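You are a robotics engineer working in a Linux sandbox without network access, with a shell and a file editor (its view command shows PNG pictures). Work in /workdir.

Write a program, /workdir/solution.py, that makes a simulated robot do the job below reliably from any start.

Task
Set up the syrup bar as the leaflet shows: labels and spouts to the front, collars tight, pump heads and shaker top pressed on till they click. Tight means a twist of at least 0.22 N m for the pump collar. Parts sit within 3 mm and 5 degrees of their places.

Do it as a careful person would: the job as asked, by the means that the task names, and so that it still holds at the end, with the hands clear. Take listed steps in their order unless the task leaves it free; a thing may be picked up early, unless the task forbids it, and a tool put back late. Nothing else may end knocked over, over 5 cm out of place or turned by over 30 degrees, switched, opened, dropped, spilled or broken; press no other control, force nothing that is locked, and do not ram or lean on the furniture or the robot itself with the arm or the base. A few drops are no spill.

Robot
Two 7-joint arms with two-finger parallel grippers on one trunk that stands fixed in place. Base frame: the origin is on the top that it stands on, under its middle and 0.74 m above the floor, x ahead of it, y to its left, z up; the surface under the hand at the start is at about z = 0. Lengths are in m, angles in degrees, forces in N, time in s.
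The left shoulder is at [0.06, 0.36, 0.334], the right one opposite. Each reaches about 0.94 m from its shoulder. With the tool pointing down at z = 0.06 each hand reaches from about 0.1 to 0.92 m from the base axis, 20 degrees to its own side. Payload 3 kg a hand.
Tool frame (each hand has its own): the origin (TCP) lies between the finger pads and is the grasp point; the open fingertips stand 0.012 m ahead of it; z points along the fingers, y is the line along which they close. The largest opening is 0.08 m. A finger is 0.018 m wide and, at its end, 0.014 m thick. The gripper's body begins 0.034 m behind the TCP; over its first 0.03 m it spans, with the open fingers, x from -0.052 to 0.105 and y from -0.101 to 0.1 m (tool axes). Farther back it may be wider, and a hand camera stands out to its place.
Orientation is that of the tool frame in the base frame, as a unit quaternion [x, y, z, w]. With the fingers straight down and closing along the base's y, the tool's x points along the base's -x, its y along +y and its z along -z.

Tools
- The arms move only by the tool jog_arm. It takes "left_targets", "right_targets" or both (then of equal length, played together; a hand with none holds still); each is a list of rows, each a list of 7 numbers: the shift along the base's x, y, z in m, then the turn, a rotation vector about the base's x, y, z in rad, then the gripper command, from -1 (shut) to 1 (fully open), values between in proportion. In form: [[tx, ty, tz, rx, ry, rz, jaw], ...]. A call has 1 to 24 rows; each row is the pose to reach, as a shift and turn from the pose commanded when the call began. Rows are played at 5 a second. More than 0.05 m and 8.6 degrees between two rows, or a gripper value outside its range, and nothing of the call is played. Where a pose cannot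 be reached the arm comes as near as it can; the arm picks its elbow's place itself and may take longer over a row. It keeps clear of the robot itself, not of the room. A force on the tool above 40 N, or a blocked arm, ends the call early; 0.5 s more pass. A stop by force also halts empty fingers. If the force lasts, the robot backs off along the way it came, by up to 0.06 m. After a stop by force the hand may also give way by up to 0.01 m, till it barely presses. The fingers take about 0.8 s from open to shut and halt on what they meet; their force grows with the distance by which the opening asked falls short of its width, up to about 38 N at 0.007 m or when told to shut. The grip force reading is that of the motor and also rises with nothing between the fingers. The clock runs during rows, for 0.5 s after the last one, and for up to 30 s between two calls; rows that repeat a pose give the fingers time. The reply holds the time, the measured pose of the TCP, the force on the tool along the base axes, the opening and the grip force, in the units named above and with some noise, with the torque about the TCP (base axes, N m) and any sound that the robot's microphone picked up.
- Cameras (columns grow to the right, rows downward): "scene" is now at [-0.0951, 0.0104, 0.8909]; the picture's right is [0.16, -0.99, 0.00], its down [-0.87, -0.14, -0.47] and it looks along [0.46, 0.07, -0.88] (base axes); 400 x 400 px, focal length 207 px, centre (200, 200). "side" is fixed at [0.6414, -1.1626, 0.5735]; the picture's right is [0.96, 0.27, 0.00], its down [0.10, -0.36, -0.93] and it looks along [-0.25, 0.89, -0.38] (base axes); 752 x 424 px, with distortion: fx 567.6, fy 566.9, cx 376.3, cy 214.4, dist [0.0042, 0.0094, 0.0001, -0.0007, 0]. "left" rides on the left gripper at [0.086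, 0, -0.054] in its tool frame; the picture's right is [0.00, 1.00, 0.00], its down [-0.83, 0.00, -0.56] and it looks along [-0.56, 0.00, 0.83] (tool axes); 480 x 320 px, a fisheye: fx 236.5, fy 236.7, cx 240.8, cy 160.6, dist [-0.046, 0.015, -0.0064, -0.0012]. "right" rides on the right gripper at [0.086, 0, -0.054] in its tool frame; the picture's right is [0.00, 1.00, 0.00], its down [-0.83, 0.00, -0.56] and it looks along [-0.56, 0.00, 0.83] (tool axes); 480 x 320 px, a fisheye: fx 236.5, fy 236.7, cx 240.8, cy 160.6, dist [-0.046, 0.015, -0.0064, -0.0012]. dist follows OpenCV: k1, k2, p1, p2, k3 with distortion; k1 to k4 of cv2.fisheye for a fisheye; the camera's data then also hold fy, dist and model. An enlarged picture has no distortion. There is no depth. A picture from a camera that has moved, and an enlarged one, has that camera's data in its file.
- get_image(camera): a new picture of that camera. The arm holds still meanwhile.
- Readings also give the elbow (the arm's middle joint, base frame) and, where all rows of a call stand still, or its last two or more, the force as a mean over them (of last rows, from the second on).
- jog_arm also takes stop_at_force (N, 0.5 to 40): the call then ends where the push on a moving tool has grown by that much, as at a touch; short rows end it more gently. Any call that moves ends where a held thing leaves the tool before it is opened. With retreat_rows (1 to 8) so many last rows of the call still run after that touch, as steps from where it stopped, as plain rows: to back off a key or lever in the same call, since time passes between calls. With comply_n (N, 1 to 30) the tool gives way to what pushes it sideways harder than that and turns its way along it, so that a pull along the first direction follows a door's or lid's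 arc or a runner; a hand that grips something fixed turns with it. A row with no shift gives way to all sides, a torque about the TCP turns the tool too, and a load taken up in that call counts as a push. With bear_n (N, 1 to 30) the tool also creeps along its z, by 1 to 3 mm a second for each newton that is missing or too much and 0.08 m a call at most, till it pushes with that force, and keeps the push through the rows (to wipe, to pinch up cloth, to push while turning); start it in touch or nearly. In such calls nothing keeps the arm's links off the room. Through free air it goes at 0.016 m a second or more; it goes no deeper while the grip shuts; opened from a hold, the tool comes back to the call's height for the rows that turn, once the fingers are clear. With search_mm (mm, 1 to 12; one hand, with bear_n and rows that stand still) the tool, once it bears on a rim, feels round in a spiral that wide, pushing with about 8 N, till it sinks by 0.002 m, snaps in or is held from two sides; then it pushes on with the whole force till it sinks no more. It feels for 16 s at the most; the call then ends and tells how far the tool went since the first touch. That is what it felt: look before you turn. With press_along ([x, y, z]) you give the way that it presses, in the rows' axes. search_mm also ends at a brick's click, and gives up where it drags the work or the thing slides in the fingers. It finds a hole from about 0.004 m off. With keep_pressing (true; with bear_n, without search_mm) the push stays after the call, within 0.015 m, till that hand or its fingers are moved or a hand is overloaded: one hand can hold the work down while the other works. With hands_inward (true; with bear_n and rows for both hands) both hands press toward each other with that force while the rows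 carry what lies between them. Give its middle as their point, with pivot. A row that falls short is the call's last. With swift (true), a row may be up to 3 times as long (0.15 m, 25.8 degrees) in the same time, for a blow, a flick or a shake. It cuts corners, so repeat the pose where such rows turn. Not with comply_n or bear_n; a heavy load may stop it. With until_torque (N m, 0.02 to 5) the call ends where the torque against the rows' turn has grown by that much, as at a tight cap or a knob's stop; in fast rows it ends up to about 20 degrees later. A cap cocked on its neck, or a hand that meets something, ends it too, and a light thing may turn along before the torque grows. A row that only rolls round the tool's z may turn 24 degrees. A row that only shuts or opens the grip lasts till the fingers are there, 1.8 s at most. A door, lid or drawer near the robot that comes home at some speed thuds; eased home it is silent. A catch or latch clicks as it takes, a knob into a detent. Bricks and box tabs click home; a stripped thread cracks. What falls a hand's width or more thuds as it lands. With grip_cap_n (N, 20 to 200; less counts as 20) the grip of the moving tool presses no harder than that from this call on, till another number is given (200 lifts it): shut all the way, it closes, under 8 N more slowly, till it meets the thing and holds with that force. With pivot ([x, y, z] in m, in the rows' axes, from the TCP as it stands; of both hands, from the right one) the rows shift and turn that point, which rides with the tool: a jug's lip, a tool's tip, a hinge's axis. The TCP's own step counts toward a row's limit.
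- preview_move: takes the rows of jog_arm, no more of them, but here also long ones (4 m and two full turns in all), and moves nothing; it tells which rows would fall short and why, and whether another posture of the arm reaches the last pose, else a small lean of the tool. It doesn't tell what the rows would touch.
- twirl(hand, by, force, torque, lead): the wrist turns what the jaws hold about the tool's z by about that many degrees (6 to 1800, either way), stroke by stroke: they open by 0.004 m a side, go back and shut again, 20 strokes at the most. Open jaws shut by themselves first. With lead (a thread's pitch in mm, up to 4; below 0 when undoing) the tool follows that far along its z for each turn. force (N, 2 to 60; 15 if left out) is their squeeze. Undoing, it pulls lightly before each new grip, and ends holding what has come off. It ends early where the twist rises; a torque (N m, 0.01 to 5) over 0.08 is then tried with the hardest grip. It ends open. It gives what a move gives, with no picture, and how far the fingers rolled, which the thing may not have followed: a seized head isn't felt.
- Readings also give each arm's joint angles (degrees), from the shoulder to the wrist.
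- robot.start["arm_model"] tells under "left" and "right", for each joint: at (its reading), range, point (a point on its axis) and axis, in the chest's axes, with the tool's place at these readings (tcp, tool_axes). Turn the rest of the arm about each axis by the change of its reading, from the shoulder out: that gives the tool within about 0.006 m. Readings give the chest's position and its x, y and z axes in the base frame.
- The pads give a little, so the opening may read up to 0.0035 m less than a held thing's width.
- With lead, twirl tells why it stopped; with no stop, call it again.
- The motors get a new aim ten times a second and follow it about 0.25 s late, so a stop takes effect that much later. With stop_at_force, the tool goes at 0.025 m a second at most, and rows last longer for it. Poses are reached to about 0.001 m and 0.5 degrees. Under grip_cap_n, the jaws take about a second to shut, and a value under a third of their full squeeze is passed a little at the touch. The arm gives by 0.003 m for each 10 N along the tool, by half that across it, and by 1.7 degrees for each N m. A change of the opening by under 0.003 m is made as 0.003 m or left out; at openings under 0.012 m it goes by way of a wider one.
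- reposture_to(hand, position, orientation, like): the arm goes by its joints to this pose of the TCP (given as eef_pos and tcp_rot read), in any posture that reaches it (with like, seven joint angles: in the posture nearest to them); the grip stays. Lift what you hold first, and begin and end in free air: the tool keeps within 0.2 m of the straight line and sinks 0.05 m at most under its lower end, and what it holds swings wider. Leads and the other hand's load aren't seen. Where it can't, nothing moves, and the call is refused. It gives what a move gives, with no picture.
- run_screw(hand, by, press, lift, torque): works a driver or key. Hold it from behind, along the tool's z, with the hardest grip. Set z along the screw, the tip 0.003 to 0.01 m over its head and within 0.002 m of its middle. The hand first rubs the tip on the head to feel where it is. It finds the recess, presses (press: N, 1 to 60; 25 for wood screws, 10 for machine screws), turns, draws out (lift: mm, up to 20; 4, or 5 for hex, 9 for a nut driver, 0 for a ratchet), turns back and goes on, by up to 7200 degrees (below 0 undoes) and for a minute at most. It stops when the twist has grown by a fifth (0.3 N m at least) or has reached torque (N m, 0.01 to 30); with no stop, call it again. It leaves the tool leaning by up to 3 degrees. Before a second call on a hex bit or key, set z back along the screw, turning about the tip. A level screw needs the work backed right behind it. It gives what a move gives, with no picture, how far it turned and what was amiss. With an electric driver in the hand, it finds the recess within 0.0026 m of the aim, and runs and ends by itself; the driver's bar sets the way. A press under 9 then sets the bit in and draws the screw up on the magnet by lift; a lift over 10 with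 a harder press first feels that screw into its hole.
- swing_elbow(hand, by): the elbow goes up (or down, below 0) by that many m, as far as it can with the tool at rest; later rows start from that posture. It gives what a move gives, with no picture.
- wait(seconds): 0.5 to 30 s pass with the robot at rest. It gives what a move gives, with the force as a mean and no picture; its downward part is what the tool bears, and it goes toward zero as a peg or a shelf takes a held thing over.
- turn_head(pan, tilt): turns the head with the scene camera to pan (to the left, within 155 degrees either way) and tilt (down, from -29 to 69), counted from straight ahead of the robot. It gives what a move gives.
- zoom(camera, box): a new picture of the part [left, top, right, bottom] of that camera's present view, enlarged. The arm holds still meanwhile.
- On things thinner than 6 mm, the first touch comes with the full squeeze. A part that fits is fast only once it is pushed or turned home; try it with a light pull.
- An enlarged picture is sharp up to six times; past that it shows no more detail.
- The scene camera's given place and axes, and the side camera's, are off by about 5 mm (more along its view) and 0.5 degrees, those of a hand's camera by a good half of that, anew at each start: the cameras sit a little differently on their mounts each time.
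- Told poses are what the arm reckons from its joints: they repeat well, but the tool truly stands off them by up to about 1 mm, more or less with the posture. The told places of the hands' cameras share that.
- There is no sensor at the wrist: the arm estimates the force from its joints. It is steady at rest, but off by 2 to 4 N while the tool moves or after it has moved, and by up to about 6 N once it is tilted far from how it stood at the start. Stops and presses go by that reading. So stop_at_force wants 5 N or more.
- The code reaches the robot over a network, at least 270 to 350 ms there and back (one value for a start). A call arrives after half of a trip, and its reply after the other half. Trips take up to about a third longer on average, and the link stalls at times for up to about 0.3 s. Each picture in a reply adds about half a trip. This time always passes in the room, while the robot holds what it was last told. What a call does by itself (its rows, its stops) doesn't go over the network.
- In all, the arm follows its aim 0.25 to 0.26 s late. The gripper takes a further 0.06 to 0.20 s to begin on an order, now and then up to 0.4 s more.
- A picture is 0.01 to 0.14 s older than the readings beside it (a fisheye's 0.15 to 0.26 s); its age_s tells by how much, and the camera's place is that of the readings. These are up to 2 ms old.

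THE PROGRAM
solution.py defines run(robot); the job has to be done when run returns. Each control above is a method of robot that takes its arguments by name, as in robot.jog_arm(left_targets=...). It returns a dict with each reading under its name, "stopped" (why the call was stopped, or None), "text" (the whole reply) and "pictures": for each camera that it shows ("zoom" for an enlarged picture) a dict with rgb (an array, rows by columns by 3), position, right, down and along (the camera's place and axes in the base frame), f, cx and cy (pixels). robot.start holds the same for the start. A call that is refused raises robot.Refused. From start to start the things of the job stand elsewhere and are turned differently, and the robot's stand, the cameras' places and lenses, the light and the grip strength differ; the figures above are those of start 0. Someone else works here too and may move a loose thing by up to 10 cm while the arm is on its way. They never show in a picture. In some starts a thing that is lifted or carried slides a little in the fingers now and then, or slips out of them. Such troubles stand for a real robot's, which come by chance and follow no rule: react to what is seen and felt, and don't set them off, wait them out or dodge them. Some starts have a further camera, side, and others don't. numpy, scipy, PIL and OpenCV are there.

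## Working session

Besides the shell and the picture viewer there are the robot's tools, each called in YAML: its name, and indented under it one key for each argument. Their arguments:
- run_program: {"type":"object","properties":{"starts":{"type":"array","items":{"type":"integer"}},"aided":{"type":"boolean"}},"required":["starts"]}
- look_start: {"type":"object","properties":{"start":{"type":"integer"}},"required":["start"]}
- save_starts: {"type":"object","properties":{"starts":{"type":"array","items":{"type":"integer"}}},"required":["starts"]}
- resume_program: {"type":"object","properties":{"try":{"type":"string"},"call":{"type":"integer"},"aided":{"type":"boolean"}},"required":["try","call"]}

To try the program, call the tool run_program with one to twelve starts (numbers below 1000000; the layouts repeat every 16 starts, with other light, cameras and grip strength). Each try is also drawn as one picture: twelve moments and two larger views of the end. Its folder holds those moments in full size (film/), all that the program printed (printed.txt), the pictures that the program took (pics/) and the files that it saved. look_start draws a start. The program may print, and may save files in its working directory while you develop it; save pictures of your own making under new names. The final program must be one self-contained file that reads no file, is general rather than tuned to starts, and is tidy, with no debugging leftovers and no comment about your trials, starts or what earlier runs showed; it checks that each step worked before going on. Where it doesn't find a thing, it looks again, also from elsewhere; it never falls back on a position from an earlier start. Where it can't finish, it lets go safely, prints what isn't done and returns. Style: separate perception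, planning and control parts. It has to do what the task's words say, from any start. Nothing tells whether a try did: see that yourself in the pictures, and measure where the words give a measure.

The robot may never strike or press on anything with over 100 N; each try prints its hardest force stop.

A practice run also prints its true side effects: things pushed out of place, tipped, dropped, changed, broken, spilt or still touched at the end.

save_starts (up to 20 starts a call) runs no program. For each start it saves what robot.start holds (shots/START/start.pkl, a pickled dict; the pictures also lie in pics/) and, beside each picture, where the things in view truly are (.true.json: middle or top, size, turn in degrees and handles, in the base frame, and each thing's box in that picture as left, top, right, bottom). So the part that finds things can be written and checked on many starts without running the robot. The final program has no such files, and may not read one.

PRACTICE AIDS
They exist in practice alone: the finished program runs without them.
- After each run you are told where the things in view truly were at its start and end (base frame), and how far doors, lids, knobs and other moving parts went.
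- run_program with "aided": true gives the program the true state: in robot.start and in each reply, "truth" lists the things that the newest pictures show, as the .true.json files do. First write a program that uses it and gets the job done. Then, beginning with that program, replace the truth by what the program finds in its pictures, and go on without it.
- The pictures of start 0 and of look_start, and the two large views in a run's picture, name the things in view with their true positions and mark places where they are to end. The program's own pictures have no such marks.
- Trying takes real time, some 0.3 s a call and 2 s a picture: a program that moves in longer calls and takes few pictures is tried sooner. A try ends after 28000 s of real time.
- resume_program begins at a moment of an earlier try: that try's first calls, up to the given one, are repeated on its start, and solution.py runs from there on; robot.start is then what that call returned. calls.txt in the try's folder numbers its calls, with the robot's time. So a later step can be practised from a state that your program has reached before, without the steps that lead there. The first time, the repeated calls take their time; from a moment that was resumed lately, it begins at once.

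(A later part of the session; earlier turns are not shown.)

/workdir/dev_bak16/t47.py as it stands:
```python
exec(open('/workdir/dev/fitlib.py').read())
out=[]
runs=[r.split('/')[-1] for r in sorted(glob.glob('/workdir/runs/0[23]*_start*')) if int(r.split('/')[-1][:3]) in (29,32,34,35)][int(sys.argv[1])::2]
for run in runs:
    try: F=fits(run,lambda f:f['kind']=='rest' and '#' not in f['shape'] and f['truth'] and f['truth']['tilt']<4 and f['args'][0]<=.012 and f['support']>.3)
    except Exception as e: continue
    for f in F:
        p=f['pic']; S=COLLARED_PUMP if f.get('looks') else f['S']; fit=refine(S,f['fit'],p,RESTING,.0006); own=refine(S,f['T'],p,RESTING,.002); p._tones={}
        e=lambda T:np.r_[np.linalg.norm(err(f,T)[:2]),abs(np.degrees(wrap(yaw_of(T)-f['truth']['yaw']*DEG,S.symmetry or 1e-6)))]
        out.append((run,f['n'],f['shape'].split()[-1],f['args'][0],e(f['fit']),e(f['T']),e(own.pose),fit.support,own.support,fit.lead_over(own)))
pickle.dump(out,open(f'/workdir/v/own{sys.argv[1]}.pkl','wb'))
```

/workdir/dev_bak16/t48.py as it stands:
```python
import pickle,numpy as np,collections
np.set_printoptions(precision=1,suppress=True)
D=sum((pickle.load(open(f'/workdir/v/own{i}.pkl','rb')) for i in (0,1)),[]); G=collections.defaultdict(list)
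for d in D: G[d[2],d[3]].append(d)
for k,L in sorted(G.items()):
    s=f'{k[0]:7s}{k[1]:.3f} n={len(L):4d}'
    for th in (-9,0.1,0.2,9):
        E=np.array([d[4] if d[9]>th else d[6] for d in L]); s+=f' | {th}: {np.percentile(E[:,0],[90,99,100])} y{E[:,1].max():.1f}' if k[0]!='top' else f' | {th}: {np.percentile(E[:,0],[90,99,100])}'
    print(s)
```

```bash
cd /workdir; cat dev/p3b_grasp* | head -330
```

```text
# ======================================================================================================
# Planning, part 2: the room, the places of the parts, and which hand takes what and how
# ======================================================================================================

STANDOFF, MOST_TILT, ELBOW_ROOM = 0.07, 67 * DEG, 0.16
SPINS = np.arange(0, 360, 30) * DEG
TILTS = tuple(np.radians([0, -15, 15, -30, 27, -45]))
GRAZING = TILTS[4]
CLEAR_TILTS = tuple(tilt for tilt in TILTS if tilt != GRAZING)
PARKS = {hand: [np.array([swing, -10, 0, -50, 0, 60, 0]) * DEG for swing in swings]
         for hand, swings in (("left", (-25, -30, 15, 0)), ("right", (0, 35, -15)))}


@dataclass(eq=False)
class Thing:
    """`signs` tells for the faces of a flask seen so far how much each looks like its label; `carrier` is the thing
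    that this one sits in or on. One that `fell` may lie any way up."""
    shape: Shape
    pose: np.ndarray
    signs: dict = field(default_factory=dict)
    carrier: "Thing" = None
    put_by: bool = False
    placed: bool = False
    fell: bool = False

    @property
    def bottom(self):
        """The lowest thing of the pile that this one is in."""
        return self.carrier.bottom if self.carrier else self


class Room:
    """The table's area between the walls, the things on it, those that are not where they were, and the height up
    to which unknown things may stand."""

    def __init__(self):
        self.area, self.things, self.lost, self.unknown_height = WHOLE_AREA.copy(), [], [], 0.0

    def bulk(self, without=()):
        return [solid for thing in self.things if thing not in without for solid in moved(thing.shape.bulk, thing.pose)]

    def blockers(self, without=()):
        return [solid for thing in self.things if thing not in without for solid in moved(thing.shape.opaque, thing.pose)]

    def solids(self, without=()):
        far, left = self.area[:, 1]
        return [box((-1, 2), (-2, 2), (-1, self.unknown_height)), box((far, 2), (-2, 2), (-1, 3)),
                box((-1, 2), (left, 2), (-1, 3))] + self.bulk(without)

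    def all(self, shape):
        return [thing for thing in self.things if thing.shape.kind is shape]

    def has_room_for(self, shape, T):
        return ((apply(T, shape.points)[:, :2] < self.area[:, 1] - 0.005).all()
                and distances(self.bulk(), T[:3, 3] + 0.01 * UP).min() > min(shape.radius, 0.014))

    def pile(self, thing):
        """The thing with all that it carries."""
        return [thing] + [part for rider in self.things + self.lost if rider.carrier is thing for part in self.pile(rider)]

    def move(self, thing, T):
        change = T @ inverse(thing.pose)
        for part in self.pile(thing):
            part.pose = change @ part.pose

    def lose(self, thing):
        pile = self.pile(thing)
        self.lost += [part for part in pile if part in self.things]
        self.things = [part for part in self.things if part not in pile]

    def add(self, shape, T):
        """Enters a thing that has been found; a lost one comes back with what it carried."""
        thing = next((thing for thing in self.lost if thing.shape.kind is shape.kind), None)
        if thing is None:
            thing = Thing(shape, T)
            self.things += [thing] + [Thing(PUMP, T @ upright(x, 0, RACKED_Z), carrier=thing) for x in RACK_HOLES if shape is RACK]
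            return thing
        if shape is RACK and T[:3, 0] @ thing.pose[:3, 0] < 0:
            T = T @ upright(0, 0, 0, np.pi)
        self.move(thing, T)
        thing.shape = shape
        self.things += self.pile(thing)
        self.lost = [part for part in self.lost if part not in self.things]
        return thing


@dataclass(eq=False)
class Site:
    """The place of a part: `seat` in the frame of the part at the site `base`. It meets that part `entry` above its
    seat, a light push brings it down to `rest`, and both are measured with it held at each of the heights `looks`."""
    name: str
    shape: Shape
    base: "Site" = None
    seat: tuple = (0, 0, 0)
    entry: float = 0.0
    looks: tuple = ()
    rest: float = 0.0
    thing: Thing = None
    done: bool = False

    @property
    def stand(self):
        return self.base.stand if self.base else self.thing

    @property
    def pose(self):
        return upright(*apply(self.base.thing.pose, self.seat), yaw_of(self.stand.pose))

    def take(self, thing):
        self.thing, thing.carrier, thing.placed = thing, self.base.thing, True

    def twist(self, thing):
        """By how much the part has to be turned to face the front."""
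        return wrap(yaw_of(self.pose) - yaw_of(thing.pose))

    @property
    def caught(self):
        """The height below which the part can't be standing on the rim, even if it has slid in the fingers."""
        return max(self.rest + 0.002, self.entry - 0.008)

    @property
    def holds(self):
        """The holds by which the part can be fitted."""
        return [HOLDS[self.shape]] + (MAKESHIFTS[TROUGH] if self.shape is TROUGH else [])

    @property
    def targets(self):
        """The poses that are right for the part."""
        return turned_poses([self.pose]) if HOLDS[self.shape].round else [self.pose]


def leaflet_steps(stand):
    """The sites in the order of the leaflet."""
    base = Site("stand", STAND, thing=stand)
    trough = Site("drip trough", TROUGH, base, (TROUGH_X, TROUGH_Y, FLOOR_Z), 0.006, (0.035, 0.01))
    flasks = [Site(shape.name, shape, base, (x, POCKET_Y, FLOOR_Z), 0.028, (0.058, 0.033)) for shape, x in zip(FLASKS, POCKET_X)]
    pumps = [Site(f"pump of the {flask.name}", PUMP, flask, (0, 0, 0.019), 0.028, (0.145, 0.048)) for flask in flasks]
    collars = [Site(f"collar of the {pump.base.name}", COLLAR, pump, (0, 0, COLLAR_Z), 0.028, (0.088,), 0.0145) for pump in pumps]
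    heads = [Site(f"head of the {pump.base.name}", HEAD, pump, (0, 0, 0.145), 0.011, (0.045,), 0.0075) for pump in pumps]
    shaker = Site("sprinkle shaker", SHAKER, base, (RING_X, POCKET_Y, FLOOR_Z), 0.02, (0.05,))
    return [trough, *flasks, *pumps, *collars, *heads, shaker, Site("shaker top", TOP, shaker, (0, 0, 0.0575), 0.01, (0.05,), 0.004)]


@dataclass(eq=False)
class Hold:
    """How a shape is gripped. The fingertips reach down to `floor` in its frame, at the place `at`, where it is `width`
    wide; leaning fingers may stay `short` of that place. The hand may have any of the `headings` and `tilts` on it, and
    it is the same after any of the turns `spins`. Jaws that come turned by one of the `skews` turn the thing into line
    as they close. It is clear of its old place after rising by `lift`, and may lean by `max_lean` on its way."""
    floor: float
    width: float
    opening: float
    headings: tuple = (0.0,)
    spins: tuple = tuple(SPINS)
    tilts: tuple = TILTS
    skews: tuple = (0.0,)
    at: tuple = (0.0, 0.0)
    short: float = 0.0
    lift: float = 0.04
    max_lean: float = 50 * DEG

    @property
    def round(self):
        return len(self.spins) > 2

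    def fits(self, width):
        """Whether jaws that are shut down to this width hold the thing."""
        return max(self.width / 2, self.width - 0.005) < width < self.width + 0.004

    def grips(self, tilt):
        """Poses of the tool in the thing's frame."""
        height = self.floor + 0.012 * np.cos(tilt) + 0.009 * abs(np.sin(tilt))
        return [upright(*self.at, height, heading) @ tool_pose((-self.short * np.sign(tilt), 0, 0), 0, tilt) for heading in self.headings]


# At the grazing tilt the hand's camera sees a head or a top edge-on, and can't tell how it sits in the fingers.
HOLDS = {
    TROUGH: Hold(0.008, 0.0015, 0.018, (0.0, np.pi), (0.0, np.pi), at=(0.0, -0.0192), lift=0.06),
    PUMP: Hold(0.1195, 0.012, 0.03, lift=0.14),
    COLLAR: Hold(0.003, 0.0368, 0.054, tilts=(0.0,)),
    HEAD: Hold(0.002, 0.028, 0.046, tuple(np.radians([90, -90, 70, 110, -70, -110, 55, 125, -55, -125])), (0.0,), CLEAR_TILTS),
    SHAKER: Hold(0.032, 0.044, 0.062, max_lean=12 * DEG),
    TOP: Hold(0.002, 0.0464, 0.064, tilts=CLEAR_TILTS),
    **{flask: Hold(0.116, 0.028, 0.05, tuple(SPINS), (0.0,), lift=0.06, max_lean=10 * DEG) for flask in FLASKS}}

# Holds for things that stand close to the robot's body or to other things. All but the trough's serve only to put them by.
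MAKESHIFTS = {
    TROUGH: [replace(HOLDS[TROUGH], at=(x, -0.0192)) for x in (-0.05, 0.05)],
    COLLAR: [replace(HOLDS[COLLAR], tilts=TILTS[1:]), replace(HOLDS[COLLAR], floor=0.0015, tilts=TILTS[4:], short=0.01)],
    HEAD: [replace(HOLDS[HEAD], tilts=(GRAZING,)), Hold(0.004, 0.069, 0.08, (0.0, np.pi), (0.0,), at=(0.0, -0.0205)),
           Hold(0.006, 0.008, 0.03, HOLDS[HEAD].headings[:2], (0.0,), TILTS + (-50 * DEG,), (0.0, 15 * DEG, -15 * DEG), (0.0, -0.049))],
    TOP: [replace(HOLDS[TOP], tilts=(GRAZING,)), replace(HOLDS[TOP], tilts=TILTS[4:], short=0.008)]}


def lying_hold(shape, x, floor, width=None, lift=0.04):
    """A hold across a fallen part, with the hand leaning so far that it can turn the part up close to the table."""
    low, high = shape.points[:, 1].min(), shape.points[:, 1].max()
    width = width or high - low
    return Hold(floor, width, min(width + 0.018, 0.08), (0.0, np.pi), (0.0,) if shape.symmetry else tuple(SPINS),
                tuple(np.radians([0, 15, 25, 30, -15, -30, -45, -60])), at=(x, (low + high) / 2), lift=lift, max_lean=np.pi)


LYING_HOLDS = {PUMP: (-0.039, 0.002, 0.012, 0.14), SHAKER: (-0.012, 0.008), COLLAR: (-0.004, 0.004), TOP: (-0.003, 0.004),
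               HEAD: (-0.0035, 0.0015), **{flask: (-0.03, 0.018) for flask in FLASKS}}
HOLDS.update({shape: lying_hold(shape, *LYING_HOLDS[kind]) for kind, shapes in FALLEN.items() for shape in shapes})
MAKESHIFTS.update({shape: [Hold(0.003, np.ptp(shape.points[:, 0]), 0.046, HOLDS[HEAD].headings[:2], (0.0,))]
                   for shape in FALLEN[HEAD] + FALLEN[COLLAR][:1] + FALLEN[TOP][:1]})
MAKESHIFTS[LYING_PUMP] = [replace(HOLDS[LYING_PUMP], at=(x, 0.0), width=width, opening=0.036 + 1.5 * width,
                                  skews=tuple(np.radians([0, 25, -25, 50, -50]))) for x, width in ((0.0, 0.018), (0.055, 0.006))]
MAKESHIFTS[LYING_PUMP].append(Hold(0.0228, 0.0015, 0.016, HOLDS[HEAD].headings[:2], (0.0,), at=(-0.0157, 0.0), lift=0.14, max_lean=np.pi))


@dataclass
class Load:
    """A thing in a hand, with its pose `held` in the tool's frame and the pose `source` that it was taken from. After
    so many `tries` at a site it is put by. Once `jolted`, it may have swung between the pads."""
    thing: Thing
    hold: Hold
    held: np.ndarray
    source: np.ndarray = None
    tries: int = 2
    jolted: bool = False

    @property
    def grip(self):
        return inverse(self.held)

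    def balls(self):
        """Balls on the tool that cover the thing."""
        rows = []
        for solid in moved(self.thing.shape.bulk, self.held):
            half = np.add(solid.half, (solid.radius, solid.radius, 0))
            axis = half.argmax()
            radius = max(0.008, solid.radius if solid.radius and axis == 2 else np.linalg.norm(np.delete(half, axis)))
            end = max(0.0, half[axis] - 0.6 * radius)
            places = np.linspace(-end, end, int(1.5 * end / radius) + 2)
            rows += [(8, *apply(solid.frame, along * np.eye(3)[axis]), radius) for along in places]
        return np.array(rows)


def turned_poses(poses):
    return [T @ upright(0, 0, 0, spin) for T in poses for spin in SPINS]


def view_pose(point, heading, tilt, distance):
    """The tool pose from which the hand camera looks straight at the point."""
    tool = tool_pose((0, 0, 0), heading, tilt)
    return shifted(tool, point - apply(tool @ CAMERA_ON_TOOL, distance * UP))


@dataclass
class Reach:
    """A hand goes along `path` from `posture`, while the other arm rests at `park`, within `space`."""
    cost: float
    hand: str
    path: list
    posture: np.ndarray
    park: np.ndarray
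    space: Space


def cheapest_first(reaches):
    return sorted(reaches, key=lambda reach: reach.cost)


class Planner:
    """Chooses hands, grips and postures. `body` tells how the arms stand now; reaches like the `failed` ones are shunned."""

    def __init__(self, body, room):
        self.body, self.room, self.failed = body, room, []

    def space(self, hand, other_posture, without=(), **load):
        arms = self.body.arms
        return Space(arms[hand], self.room.solids(without), arms[OTHER[hand]], other_posture, **load)

    def parks(self, hand):
        """The postures high above the table in which an arm can rest clear of the walls."""
        space = self.space(hand, PARKS[OTHER[hand]][0])
        return [q for q in PARKS[hand] if min(space.clearances(q)) > 0.005] or PARKS[hand][:1]

    def reaches(self, hand, paths, opening=0.08, without=(), near=None):
        """The ways of going along any of the paths, the best first."""
        near = self.body.posture(hand) if near is None else near
        crowded = any(apart(path[0], self.body.arms[OTHER[hand]].base) < 0.35 for path in paths[:1])
        found = []
        for rank, park in enumerate(self.parks(OTHER[hand])[:3] if crowded else PARKS[OTHER[hand]][:1]):
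            space = self.space(hand, park, without, opening=opening)
            for path in paths:
                handicap = 0.5 * (rank > 0) + 3 * sum(old.hand == hand and np.abs(old.path[0] - path[0]).max() < 0.1 for old in self.failed)
                found += [Reach(cost + handicap, hand, path, q, park, space) for cost, q in space.best_postures(path, near)[:2]]
            if any(reach.cost < 2.2 for reach in found):
                break
        return cheapest_first(found)

    def change_cost(self, hand):
        """What it costs to use this hand if the other one has to be parked first."""
        return 0.8 * (not any(self.body.is_at(OTHER[hand], park) for park in PARKS[OTHER[hand]]))

    def views(self, point, headings, distance, hands=HANDS, without=(), tilts=TILTS[:5]):
        """Reaches from which a hand camera has a free view of the point, the best first."""
        found, blockers = [], self.room.blockers(without)
        for tilt in tilts:
            if any(reach.cost < 1.5 + 3 * abs(tilt) for reach in found):
                continue
            tools = [view_pose(point, heading, tilt, distance) for heading in headings]
            paths = [[T] for T in tools if not hidden(point[None], (T @ CAMERA_ON_TOOL)[:3, 3], blockers)[0]]
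            for hand in hands if paths else ():
                for reach in self.reaches(hand, paths):
                    shadow = arm_shadow(self.body.arms[hand], reach.posture, 5) + arm_shadow(self.body.arms[OTHER[hand]], reach.park)
                    if not hidden(point[None], (reach.path[0] @ CAMERA_ON_TOOL)[:3, 3], shadow)[0]:
                        found.append(replace(reach, cost=reach.cost + 3 * abs(tilt) + self.change_cost(hand)))
        return cheapest_first(found)

    def pickings(self, hand, load):
        grasps = [load.thing.pose @ upright(0, 0, 0, spin) @ load.grip for spin in load.hold.spins]
        grasps = [pose(T[:3, 3], turn("z", skew) @ T[:3, :3]) for T in grasps for skew in load.hold.skews]
        return self.reaches(hand, [[backed(T, STANDOFF), T, raised(T, load.hold.lift)] for T in grasps], load.hold.opening)

    def placings(self, hand, load, targets, height, near=None):
        grasps = [T for T in (target @ load.grip for target in targets) if T[2, 2] < -np.cos(MOST_TILT)]
        without = [load.thing] + (self.room.all(PUMP) if load.thing.shape is COLLAR else [])
        return self.reaches(hand, [[raised(T, height), T, backed(T, STANDOFF)] for T in grasps], load.hold.opening, without, near)

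    def carrying(self, hand, other_posture, load):
        return self.space(hand, other_posture, [load.thing], opening=load.hold.width, load=load.balls(), max_lean=load.hold.max_lean)

    def connects(self, load, picking, placing):
        lifted = self.body.arms[picking.hand].follow(picking.posture[None], picking.path)[0][-1, 0]
```

```bash
cd /workdir; sed -n 330,400p dev/p3b_grasp.py; cat dev/t47.py; cat dev/t48.py
```

```text
        lifted = self.body.arms[picking.hand].follow(picking.posture[None], picking.path)[0][-1, 0]
        return self.carrying(picking.hand, placing.park, load).way(lifted, placing.posture) is not None

    def choices(self, thing, holds):
        """(handicap, hand, load) for each way of holding the thing, the most natural first."""
        found = []
        for hold in holds:
            for tilt in hold.tilts:
                for rank, grip in enumerate(hold.grips(tilt)):
                    awkwardness = (4 * (abs(tilt) + max(hold.skews)) + 0.2 * (rank // 2) * (thing.shape is HEAD)
                                   + 1.5 * (hold.at != holds[0].at or hold.short > 0))
                    found += [(awkwardness + self.change_cost(hand), hand, Load(thing, hold, inverse(grip))) for hand in HANDS]
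        return sorted(found, key=lambda choice: choice[0])

    def transfer(self, thing, holds, targets, height, limit=np.inf):
        """The best (load, pickings) that cost less than `limit` for taking the thing to one of the target poses, or None."""
        best = None
        for handicap, hand, load in self.choices(thing, holds):
            picks = self.pickings(hand, load) if handicap + 1 < limit else []
            if picks and handicap + picks[0].cost < limit:
                for place in self.placings(hand, load, targets, height, picks[0].posture)[:3]:
                    cost = handicap + picks[0].cost + place.cost
                    if cost < limit and self.connects(load, picks[0], place):
                        best, limit = (load, picks), cost
        return best

    def within_reach(self, thing, holds):
        return any(self.pickings(hand, load) for _, hand, load in self.choices(thing, holds))

    def free_spots(self, thing, shape, shunned):
        """Upright poses where the thing can stand in this shape, the roomiest first: for a pump in its rack, else on the
        bare table between the arms and well away from the solids `shunned`."""
        if shape is PUMP:
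            holes = [rack.pose @ upright(x, 0, RACKED_Z) for rack in self.room.all(RACK) for x in RACK_HOLES]
            return [T for T in holes if all(apart(T, pump.pose) > 0.02 for pump in self.room.all(PUMP) if pump is not thing)]
        points = lattice(np.arange(0.18, 0.56, 0.02), self.room.area[1, 1] - np.arange(0.16, 1.15, 0.02), [0.01])
        bases = [cylinder(0.2, (0, 0.3), *arm.base[:2, 3]) for arm in self.body.arms.values()]
        room = distances(self.room.bulk([thing]) + bases, points).min(1) - shape.radius
        merit = np.minimum(room, 0.07) - 0.06 * np.linalg.norm(points[:, :2] - (0.3, 0), axis=1)
        spots = []
        for k in np.argsort(-merit):
            if room[k] > 0.02 and all(np.linalg.norm(points[k, :2] - spot[:2, 3]) > 0.07 for spot in spots):
                spots.append(upright(*points[k, :2]))
        return [spot for spot in spots if not shunned or distances(shunned, spot[:3, 3]).min() > ELBOW_ROOM]

    def rests(self, thing, shunned=()):
        """For each of the best free spots, the poses in which the thing can be put by there. A fallen part is turned up
        for choice, or else laid elsewhere with its foot away from the robot."""
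        fallen = isinstance(thing.shape, Fallen)
        for spot in self.free_spots(thing, thing.shape.righted, shunned)[:5] if fallen else ():
            yield [T @ thing.shape.risen for T in turned_poses([spot])]
        for spot in [spot for spot in self.free_spots(thing, thing.shape, shunned) if not fallen or apart(spot, thing.pose) > 0.04][:3]:
            yield [T for T in turned_poses([spot]) if not fallen or T[:3, 0] @ unit(spot[:3, 3]) > 0.6]
exec(open('/workdir/dev/offjob.py').read())
job=restore('runs/050_start262/cp_153.pkl'); room=job.room; pl=job.planner
F=[f for f in pickle.load(open('runs/050_start262/fits.pkl','rb')) if f['n']==268][0]
th=room.all(FLASKS[3])[0]; th.shape=_SHAPES[F['shape']]; th.pose=upright(*F['fit'][:2,3],0,yaw_of(F['fit'])); th.fell=True
print(th.pose, 'neck at', apply(th.pose@th.shape.rest,[0,0,.135]), room.area)
for t in room.things: print(t.shape.name,t.pose[:3,3].round(3),end='; ')
print()
holds=[HOLDS[th.shape]]+MAKESHIFTS.get(th.shape,[])
for h,hand,load in pl.choices(th,holds):
    p=pl.pickings(hand,load)
    G=th.pose@load.grip
    if p:
        n=[len(pl.placings(hand,load,t,.04,p[0].posture)) for t in pl.rests(th)]
        print(hand,round(h,1),'z',G[:3,2].round(2),'x',G[:3,0].round(2),len(p),round(p[0].cost,1),n)
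# Monte Carlo: toppled flasks/shakers near where they stood; which holds can pick them?
exec(open('/workdir/dev/offjob.py').read())
import glob,re
rng=np.random.default_rng(int(sys.argv[1])); t0=time.time(); n=0; res=[]
runs=sorted(glob.glob('runs/050_start*')+glob.glob('runs/048_start*'))
while time.time()-t0<float(sys.argv[2]):
    d=runs[rng.integers(len(runs))]; cps=sorted(glob.glob(d+'/cp_*.pkl'),key=lambda p:int(p.split('_')[-1][:-4]))
    k=rng.choice([1,2,3,4,17])
    if k>=len(cps): continue
    job=restore(cps[k]); room,pl=job.room,job.planner; kind=job.sites[k].shape
    if not room.all(kind): continue
    th=room.all(kind)[0]; S=FALLEN[kind][0]; a=rng.uniform(0,2*np.pi)
    T=upright(*th.pose[:2,3],0,a)@upright(-rng.uniform(.04,.09),0,0,rng.uniform(-.4,.4))
    pts=apply(T,S.points)
    if distances(room.bulk([th])+[cylinder(.09,(0,.3),*arm.base[:2,3]) for arm in job.body.arms.values()]+HEAD_POST[:1],pts).min()<.002 or pts[:,0].min()<-.04 or (pts[:,:2]>room.area[:,1]).any(): continue
    th.shape,th.pose,th.fell=S,T,True; H=HOLDS[S]
    opts=[H]+[replace(H,at=(x,H.at[1])) for x in ((0.0,0.035) if kind in FLASKS else (0.015,))]
    r=[pl.within_reach(th,[h]) for h in opts]
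    fixed=[t for t in room.things if t.shape not in HOLDS or t.carrier or t is th]; room.things=fixed
    r2=r if r[0] else [pl.within_reach(th,[h]) for h in opts]
    res.append((kind in FLASKS,r[0],any(r),r2[0],any(r2)))
    if not r2[0]: print(d[5:],k,T[:2,3].round(3),round(np.degrees(yaw_of(T))),r,r2,flush=True)
R=np.array(res,float)
for f in (1,0): print('flask' if f else 'shaker',(R[:,0]==f).sum(),R[R[:,0]==f,1:].mean(0))
```

```bash
cd /workdir; cat dev/p6_job.py
```

```text
# ======================================================================================================
# Control, part 3: handling the parts
# ======================================================================================================

THREAD_TRAVEL, THREAD_DEGREES, COLLAR_TORQUE = 0.0065, 730, 0.4
PRESSES = (22, 33)


class Hands:
    """The skills. `retreats` holds for each hand the pose in free air that it goes back to when a step fails."""

    def __init__(self, body, room, planner, mover, scout):
        self.body, self.room, self.planner, self.mover, self.scout = body, room, planner, mover, scout
        self.loads, self.retreats = mover.loads, {}

    def straddle(self, load, picks):
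        """Brings the open jaws round the thing. Returns the hand. The reach counts as failed till a grasp follows."""
        body, thing, hand, planned = self.body, load.thing, picks[0].hand, load.thing.pose
        if thing.shape is TROUGH:
            self.scout.look_at(thing, [hand])
        reach = self.mover.go(picks)
        body.grip(hand, load.hold.opening)

        def grasp():
            if load.hold.round:
                return shifted(reach.path[1], thing.pose[:3, 3] - planned[:3, 3])
            return thing.pose @ inverse(planned) @ reach.path[1]

        self.scout.inspect(hand, thing)
        path = [body.aims[hand], backed(grasp(), STANDOFF - 0.02), grasp(), raised(grasp(), load.hold.lift)]
        swing = np.linalg.norm(rotation_between(grasp(), reach.path[1]))
        as_planned = apart(grasp(), reach.path[1]) < 0.006 and swing < 4 * DEG
        if not as_planned and (swing > 25 * DEG or not self.mover.space(hand).allows(body.posture(hand), path)):
            raise Trouble(f"the {thing.shape.name} has to be taken another way")
        self.retreats[hand] = backed(grasp(), STANDOFF)
        self.planner.failed.append(reach)
        body.glide(hand, path[1])
        body.glide(hand, grasp(), stop_at_force=10)
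        self.scout.inspect(hand, thing, 0.003, 2 * DEG)
        if thing.shape is TROUGH:
            self.scout.check_ends(thing)
        body.settle(hand, grasp(), 0.0006)
        if np.linalg.norm(body.tool(hand)[:3, 3] - grasp()[:3, 3]) > 0.003:
            raise Trouble(f"the hand does not get near enough to the {thing.shape.name}")
        return hand

    def grasp(self, hand, load):
        thing = load.thing
        held = load.held if any(load.hold.skews) else inverse(self.body.tool(hand)) @ thing.pose
        spin = yaw_of(inverse(held) @ load.held)
        held = held @ upright(0, 0, 0, spin - wrap(spin, thing.shape.symmetry or 1e-6))
        self.body.grip(hand, 0.0)
        if not load.hold.fits(self.body.width(hand)):
            self.body.grip(hand, load.hold.opening)
            raise self.scout.missing(thing) if thing.fell else Trouble(f"the jaws did not close on the {thing.shape.name}")
        jolted = thing.shape is TROUGH or load.hold is not HOLDS[thing.shape.kind]
        self.loads[hand] = replace(load, held=held, source=self.body.tool(hand) @ held, jolted=jolted)
        thing.carrier, thing.fell = None, isinstance(thing.shape, Fallen)

    def pick(self, load, picks):
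        """Takes the thing and lifts it. Returns the hand."""
        hand = self.straddle(load, picks)
        self.grasp(hand, load)
        self.planner.failed.pop()
        self.retreats[hand] = raised(self.body.aims[hand], load.hold.lift)
        self.body.glide(hand, self.retreats[hand], 0.015)
        del self.retreats[hand]
        self.check_hold(hand)
        return hand

    def holds(self, hand):
        return self.loads[hand].hold.fits(self.body.width(hand))

    def check_hold(self, hand):
        if not self.holds(hand):
            raise Trouble(f"the {self.loads[hand].thing.shape.name} slipped in the fingers")

    def seating(self, hand, target):
        """The tool pose that puts the held part at the target; a round one may keep its turn."""
        load = self.loads[hand]
        if load.hold.round:
            target = pose(target[:3, 3], turn("z", yaw_of(self.body.tool(hand) @ load.held @ inverse(target))) @ target[:3, :3])
        return target @ load.grip

    def carry(self, hand, targets, height):
        """Takes the held part to this height above one of the targets, and returns that one."""
        reach = self.mover.go(self.planner.placings(hand, self.loads[hand], targets, height))
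        self.retreats[hand] = reach.path[0]
        self.check_hold(hand)
        return reach.path[1] @ self.loads[hand].held

    def bring(self, hand, site):
        """Brings the held part to just above its site. Returns the tool pose that seats it."""
        self.carry(hand, site.targets, site.looks[0])
        if site.base.shape is not STAND:
            self.scout.look_past_load(hand, site.base.thing)
        for height, lower in zip(site.looks, site.looks[1:] + (site.entry + 0.003,)):
            self.scout.inspect_load(hand, site)
            seated = self.seating(hand, site.pose)
            self.body.glide(hand, raised(seated, height))
            self.retreats[hand] = raised(seated, site.looks[0])
            self.body.glide(hand, raised(seated, lower), stop_at_force=8)
        self.body.settle(hand, raised(seated, lower), 0.0004, 0.2 * DEG if site.shape is TROUGH else 0.6 * DEG)
        return seated

    def above(self, hand, T):
        return self.body.tool(hand)[2, 3] - T[2, 3]

    def push(self, hand, seated, force):
        self.body.push_down(hand, self.above(hand, seated), force)
        self.check_hold(hand)

    def clicked(self):
        return self.body.heard("snap", "click")

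    def lower(self, hand, seated, rest, caught):
        """Lowers the held part into a hole or onto a pin as far as a light push takes it. A trough that stays with
        one side on the rim of its bed makes the hand lean."""
        self.body.sounds.clear()
        self.push(hand, seated, 7)
        if self.above(hand, seated) > rest + 0.0015:
            self.push(hand, seated, 11)
        if self.above(hand, seated) > caught and not self.clicked():
            self.body.feel_for_hole(hand)
        shape, lean = self.loads[hand].thing.shape, np.linalg.norm(rotation_between(seated, self.body.tool(hand))[:2])
        if self.above(hand, seated) > caught and not self.clicked() or shape is TROUGH and lean > 3 * DEG:
            raise Trouble(f"the {shape.name} does not go in")

    def press(self, hand, seated):
        """Presses the held part down till it clicks. One that does not click is to be put by and gripped anew."""
        for force in PRESSES:
            if not self.clicked():
                self.push(hand, seated, force)
        if not self.clicked():
            self.loads[hand].tries = 0
            raise Trouble(f"the {self.loads[hand].thing.shape.name} does not click")

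    def screw(self, hand, site):
        """Turns the collar between the open jaws down its thread. Returns whether it became tight. One that jams long
        before the thread's end is turned back and started anew."""
        body, lowest, turned = self.body, site.pose[2, 3] + 0.0205, 0
        for _ in range(5):
            to_go = THREAD_TRAVEL * np.clip(1 - turned / THREAD_DEGREES, 0, 1)
            body.move(hand, raised(body.aims[hand], lowest + to_go + 0.0015 - body.tool(hand)[2, 3]), stop_at_force=8)
            reply = body.twirl(hand, by=900, force=35, torque=COLLAR_TORQUE, lead=float(max(0.2, 400 * (to_go + 0.0015))))
            turned += abs(reply["fingers rolled"])
            if "torque asked for" in (reply["stopped"] or ""):
                if turned > 0.7 * THREAD_DEGREES:
                    return True
                body.twirl(hand, by=-float(turned + 90), force=45, torque=2 * COLLAR_TORQUE,
                           lead=-1000 * THREAD_TRAVEL * 360 / THREAD_DEGREES)
                turned = 0
        return False

    def straighten(self, hand, site):
        """Turns the head between the open jaws on its pump till its spout points to the front."""
        head = site.thing
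        for _ in range(3):
            self.scout.inspect(hand, head, 0.003, 15 * DEG)
            if abs(site.twist(head)) < 2.5 * DEG:
                return
            turned = head.pose @ upright(0, 0, 0, site.twist(head))
            self.body.grip(hand, 0.0)
            self.body.move(hand, turned @ inverse(head.pose) @ self.body.aims[hand])
            self.body.grip(hand, HOLDS[HEAD].opening)
            head.pose = turned

    def let_go(self, hand):
        load = self.loads[hand]
        thing, T = load.thing, self.body.tool(hand) @ load.held
        self.body.grip(hand, load.hold.opening)
        self.loads[hand], self.retreats[hand] = None, backed(self.body.tool(hand), STANDOFF)
        if thing.fell and lean_of(T) > 45 * DEG:
            thing.shape, T = thing.shape.righted, T @ thing.shape.rest
        thing.pose = upright(*T[:3, 3], yaw_of(T))

    def withdraw(self, hand):
        """Backs the open hand away. After a push, the first move may fall short by what the arm gave."""
        clear = backed(self.body.aims[hand], STANDOFF)
        if not self.body.move(hand, clear):
            self.body.glide(hand, clear)
        del self.retreats[hand]

    def put_by(self, hand, targets=()):
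        """Sets the held part down at one of these poses, or else at any free spot or where it came from."""
        load = self.loads[hand]
        thing, height = load.thing, load.hold.lift
        target = self.carry(hand, targets or sum(self.planner.rests(thing), []) + [load.source], height)
        with suppress(Trouble):
            self.scout.inspect_load(hand)
        seated = self.seating(hand, target)
        self.body.glide(hand, raised(seated, height))
        self.body.move(hand, raised(seated, 0.03 if thing.shape.kind is PUMP else 0.012), stop_at_force=8)
        if thing.fell and thing.shape.kind is not PUMP:
            self.body.move(hand, seated, 0.002, stop_at_force=7)
        else:
            self.lower(hand, seated, 0.02, 0.02)
        self.let_go(hand)
        thing.put_by, thing.carrier = True, self.room.all(RACK)[0] if thing.shape is PUMP else None
        thing.pose[2, 3] = RACKED_Z if thing.carrier else 0.0 if thing.fell else target[2, 3]
        self.withdraw(hand)

    def note_fall(self, hand):
        """Takes the hand's part for lost, somewhere below the hand. A pump that falls over its hole drops back into it."""
        load, self.loads[hand] = self.loads[hand], None
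        thing = load.thing
        thing.pose, thing.fell = upright(*self.body.tool(hand)[:2, 3]), True
        if thing.shape is PUMP and apart(thing.pose, load.source) < 0.01:
            thing.pose, thing.carrier = load.source, self.room.all(RACK)[0]
        else:
            self.room.lose(thing)

    def recover(self):
        """After a failed step: notes what has fallen, and brings the hands back into free air. A part that has slid so far
        that the jaws hold it at another width is to be put by."""
        for hand, load in self.loads.items():
            if load:
                self.body.grip(hand, 0.0)
            if load and self.body.width(hand) < load.hold.width / 2:
                self.note_fall(hand)
            elif load:
                load.jolted = True
                if not self.holds(hand):
                    load.hold, load.tries, load.thing.fell = replace(load.hold, width=self.body.width(hand)), 0, True
            if hand in self.retreats:
                self.body.move(hand, self.retreats.pop(hand))

    def give_up(self):
        """Sets down what is still held, on a free spot or else on what lies below, and parks the arms."""
        with suppress(Trouble):
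            self.recover()
        for hand in filter(self.loads.get, HANDS):
            with suppress(Trouble):
                self.put_by(hand)
            with suppress(Trouble):
                if self.loads[hand]:
                    self.body.move(hand, raised(self.body.aims[hand], -self.body.tool(hand)[2, 3]), stop_at_force=7)
                    self.let_go(hand)
                    self.withdraw(hand)
        with suppress(Trouble):
            self.mover.park_both()


# ======================================================================================================
# Control, part 4: the job
# ======================================================================================================

ATTEMPTS, EASY = 10, 8.5


class Job:
    def __init__(self, robot):
        self.body, self.room = Body(robot), Room()
        self.planner = Planner(self.body, self.room)
        self.mover = Mover(self.body, self.planner)
        self.scout = Scout(self.body, self.room, self.planner, self.mover)
        self.hands = Hands(self.body, self.room, self.planner, self.mover, self.scout)
        self.sites = []

    def tidy(self, site):
        """Finds what is lost, and stands up what has fallen over."""
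        for kind in [thing.shape.kind for thing in self.room.lost if not thing.carrier]:
            self.scout.find(kind)
        for thing in [thing for thing in self.room.things if thing.shape.kind in FALLEN]:
            for turns in range(6):
                if thing.fell and not thing.carrier:
                    self.scout.identify(thing)
                if isinstance(thing.shape, Fallen) and not (turns < 5 and (self.relay(thing, np.inf) or self.make_way(thing, site))):
                    raise Trouble(f"the {thing.shape.name} has fallen and can't be stood up")

    def loose(self, site):
        """The parts that could go to the site, the nearest first."""
        self.tidy(site)
        if all(thing.placed for thing in self.room.all(site.shape)):
            self.scout.find(RACK if site.shape is PUMP else site.shape)
        return sorted((thing for thing in self.room.all(site.shape) if not thing.placed), key=lambda thing: apart(thing.pose, site.pose))

    def fetch(self, site):
        """Picks up a part for the site, by way of a free spot where no one grip serves well. Returns the hand."""
        for limit in (EASY, 1.5 * EASY, np.inf, np.inf):
            things = self.loose(site)
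            if site.shape in FLASKS:
                self.scout.read_label(things[0])
            for thing in things:
                plan = self.planner.transfer(thing, site.holds, site.targets, site.looks[0], limit)
                if plan:
                    return self.hands.pick(*plan)
            fresh = [thing for thing in things if not thing.put_by and thing.shape is not PUMP]
            if not any(self.relay(thing, limit) for thing in fresh) and limit == np.inf and not self.make_way(things[0], site):
                self.relay(things[0], limit)
        raise Trouble(f"the {site.shape.name} is out of reach")

    def relay(self, thing, limit, shunned=()):
        """Takes the thing to a free spot, well away from the solids `shunned`. Returns whether there is a way to do so that
        costs less than `limit`."""
        holds = [HOLDS[thing.shape]] + MAKESHIFTS.get(thing.shape, [])
        for targets in self.planner.rests(thing, shunned) if self.planner.within_reach(thing, holds) else ():
            plan = self.planner.transfer(thing, holds, targets, holds[0].lift, limit + 1)
            if plan:
                self.hands.put_by(self.hands.pick(replace(plan[0], tries=0), plan[1]), targets)
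                return True
        return False

    def make_way(self, part, site):
        """Puts by the loose thing that is most in the way of taking the part to its site. Returns whether there was one."""
        wanted = moved(part.shape.bulk, part.pose) + moved(part.shape.bulk, site.pose)
        gaps = {thing: distances(wanted, thing.pose[:3, 3]).min() for thing in self.room.things
                if thing.shape in HOLDS and not thing.carrier and thing is not part}
        near = sorted((thing for thing in gaps if gaps[thing] < ELBOW_ROOM), key=lambda thing: gaps[thing] - thing.shape.points[:, 2].max())
        return any(self.relay(thing, np.inf, wanted) for thing in near)

    def take(self, site):
        """Returns a hand that holds a part for the site. One that has had its tries is put by, and the stand is measured anew.
        Where there is no way to put it by, it gets another try."""
        for hand, load in self.hands.loads.items():
            if load and load.tries:
                return hand
            if load:
                try:
                    self.hands.put_by(hand)
                except NoWay:
                    load.tries = int(load.hold in site.holds)
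                    raise
                if site.base.shape is STAND:
                    self.scout.look_at(site.stand, [hand])
        return self.fetch(site)

    def mount(self, site):
        """Puts a part into the site and makes it fast."""
        hands, hand = self.hands, self.take(site)
        thing = hands.loads[hand].thing
        hands.loads[hand].tries -= 1
        seated = hands.bring(hand, site)
        hands.lower(hand, seated, site.rest, site.caught)
        if site.shape in (HEAD, TOP):
            hands.press(hand, seated)
        hands.let_go(hand)
        thing.pose = upright(*site.pose[:3, 3], yaw_of(thing.pose))
        if site.shape not in (COLLAR, HEAD, TOP):
            hands.withdraw(hand)
            self.check(hand, site, thing)
            site.take(thing)
            site.done = True
            return
        site.take(thing)
        if site.shape is COLLAR:
            site.done = hands.screw(hand, site)
        elif site.shape is HEAD:
            hands.straighten(hand, site)
        hands.withdraw(hand)

    def review(self, site):
        """Looks at a head or a top from above, and turns a head right."""
        thing, site.done = site.thing, False
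        self.tidy(site)
        for _ in range(3):
            self.scout.look_at(thing)
            site.done = site.shape is TOP or abs(site.twist(thing)) < 3.5 * DEG
            if site.done:
                return
            plan = self.planner.transfer(thing, site.holds, site.targets, site.looks[0])
            if not plan:
                raise Trouble("the pump head is out of reach")
            hand = self.hands.straddle(*plan)
            self.hands.straighten(hand, site)
            self.hands.withdraw(hand)

    def check(self, hand, site, thing):
        """Looks whether a part that has been set in stands right; if not, it stays a loose part."""
        try:
            self.scout.inspect(hand, thing, 0.008)
        except Missing:
            self.scout.look_at(thing)
        if thing.shape in FLASKS:
            self.scout.read_label(thing, by_sight=True)
        turned = thing.shape in FLASKS and abs(site.twist(thing)) > 4.5 * DEG
        if turned or apart(thing.pose, site.pose) > 0.005:
            raise Trouble(f"the {thing.shape.name} does not stand right")

    def miss(self, thing):
        """Takes a thing that was not seen for moved, along with its pile. What is on the stand gets a second look
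        first, and then stays in its place as long as the stand is seen."""
        if thing.bottom.shape is STAND and self.scout.misses(thing.shape, thing.pose) < 2:
            return
        if thing.fell:
            thing.carrier = None
        for hand in filter(self.hands.loads.get, HANDS):
            self.hands.put_by(hand)
        if thing.carrier and thing.bottom.shape is STAND:
            self.scout.look_at(thing.bottom)
        else:
            self.room.lose(thing.bottom)

    def fill(self, site):
        """Tries till the site has its part, getting over what goes wrong on the way."""
        last = None
        for _ in range(ATTEMPTS):
            try:
                self.hands.recover()
                if isinstance(last, Missing):
                    self.miss(last.thing)
                if not site.thing:
                    self.mount(site)
                if site.shape in (HEAD, TOP):
                    self.review(site)
                return
            except Trouble as trouble:
                print(f"{site.name}: {trouble}")
                last = trouble
        raise Trouble(f"the {site.name} could not be fitted")

    def explore(self):
        for _ in range(3):
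            try:
                self.sites = leaflet_steps(self.scout.explore())
                return
            except Trouble as trouble:
                print(f"looking round: {trouble}")
        raise Trouble("the table could not be surveyed")


def run(robot):
    job = Job(robot)
    try:
        job.explore()
        for site in job.sites + [site for site in job.sites if site.shape is HEAD]:
            job.fill(site)
        job.mover.park_both()
    except Trouble as trouble:
        print(f"Stopped: {trouble}.")
        job.hands.give_up()
    undone = [site.name for site in job.sites or leaflet_steps(None) if not site.done]
    print(f"Not done, or not confirmed: {', '.join(undone)}." if undone else "The syrup bar is set up.")
```

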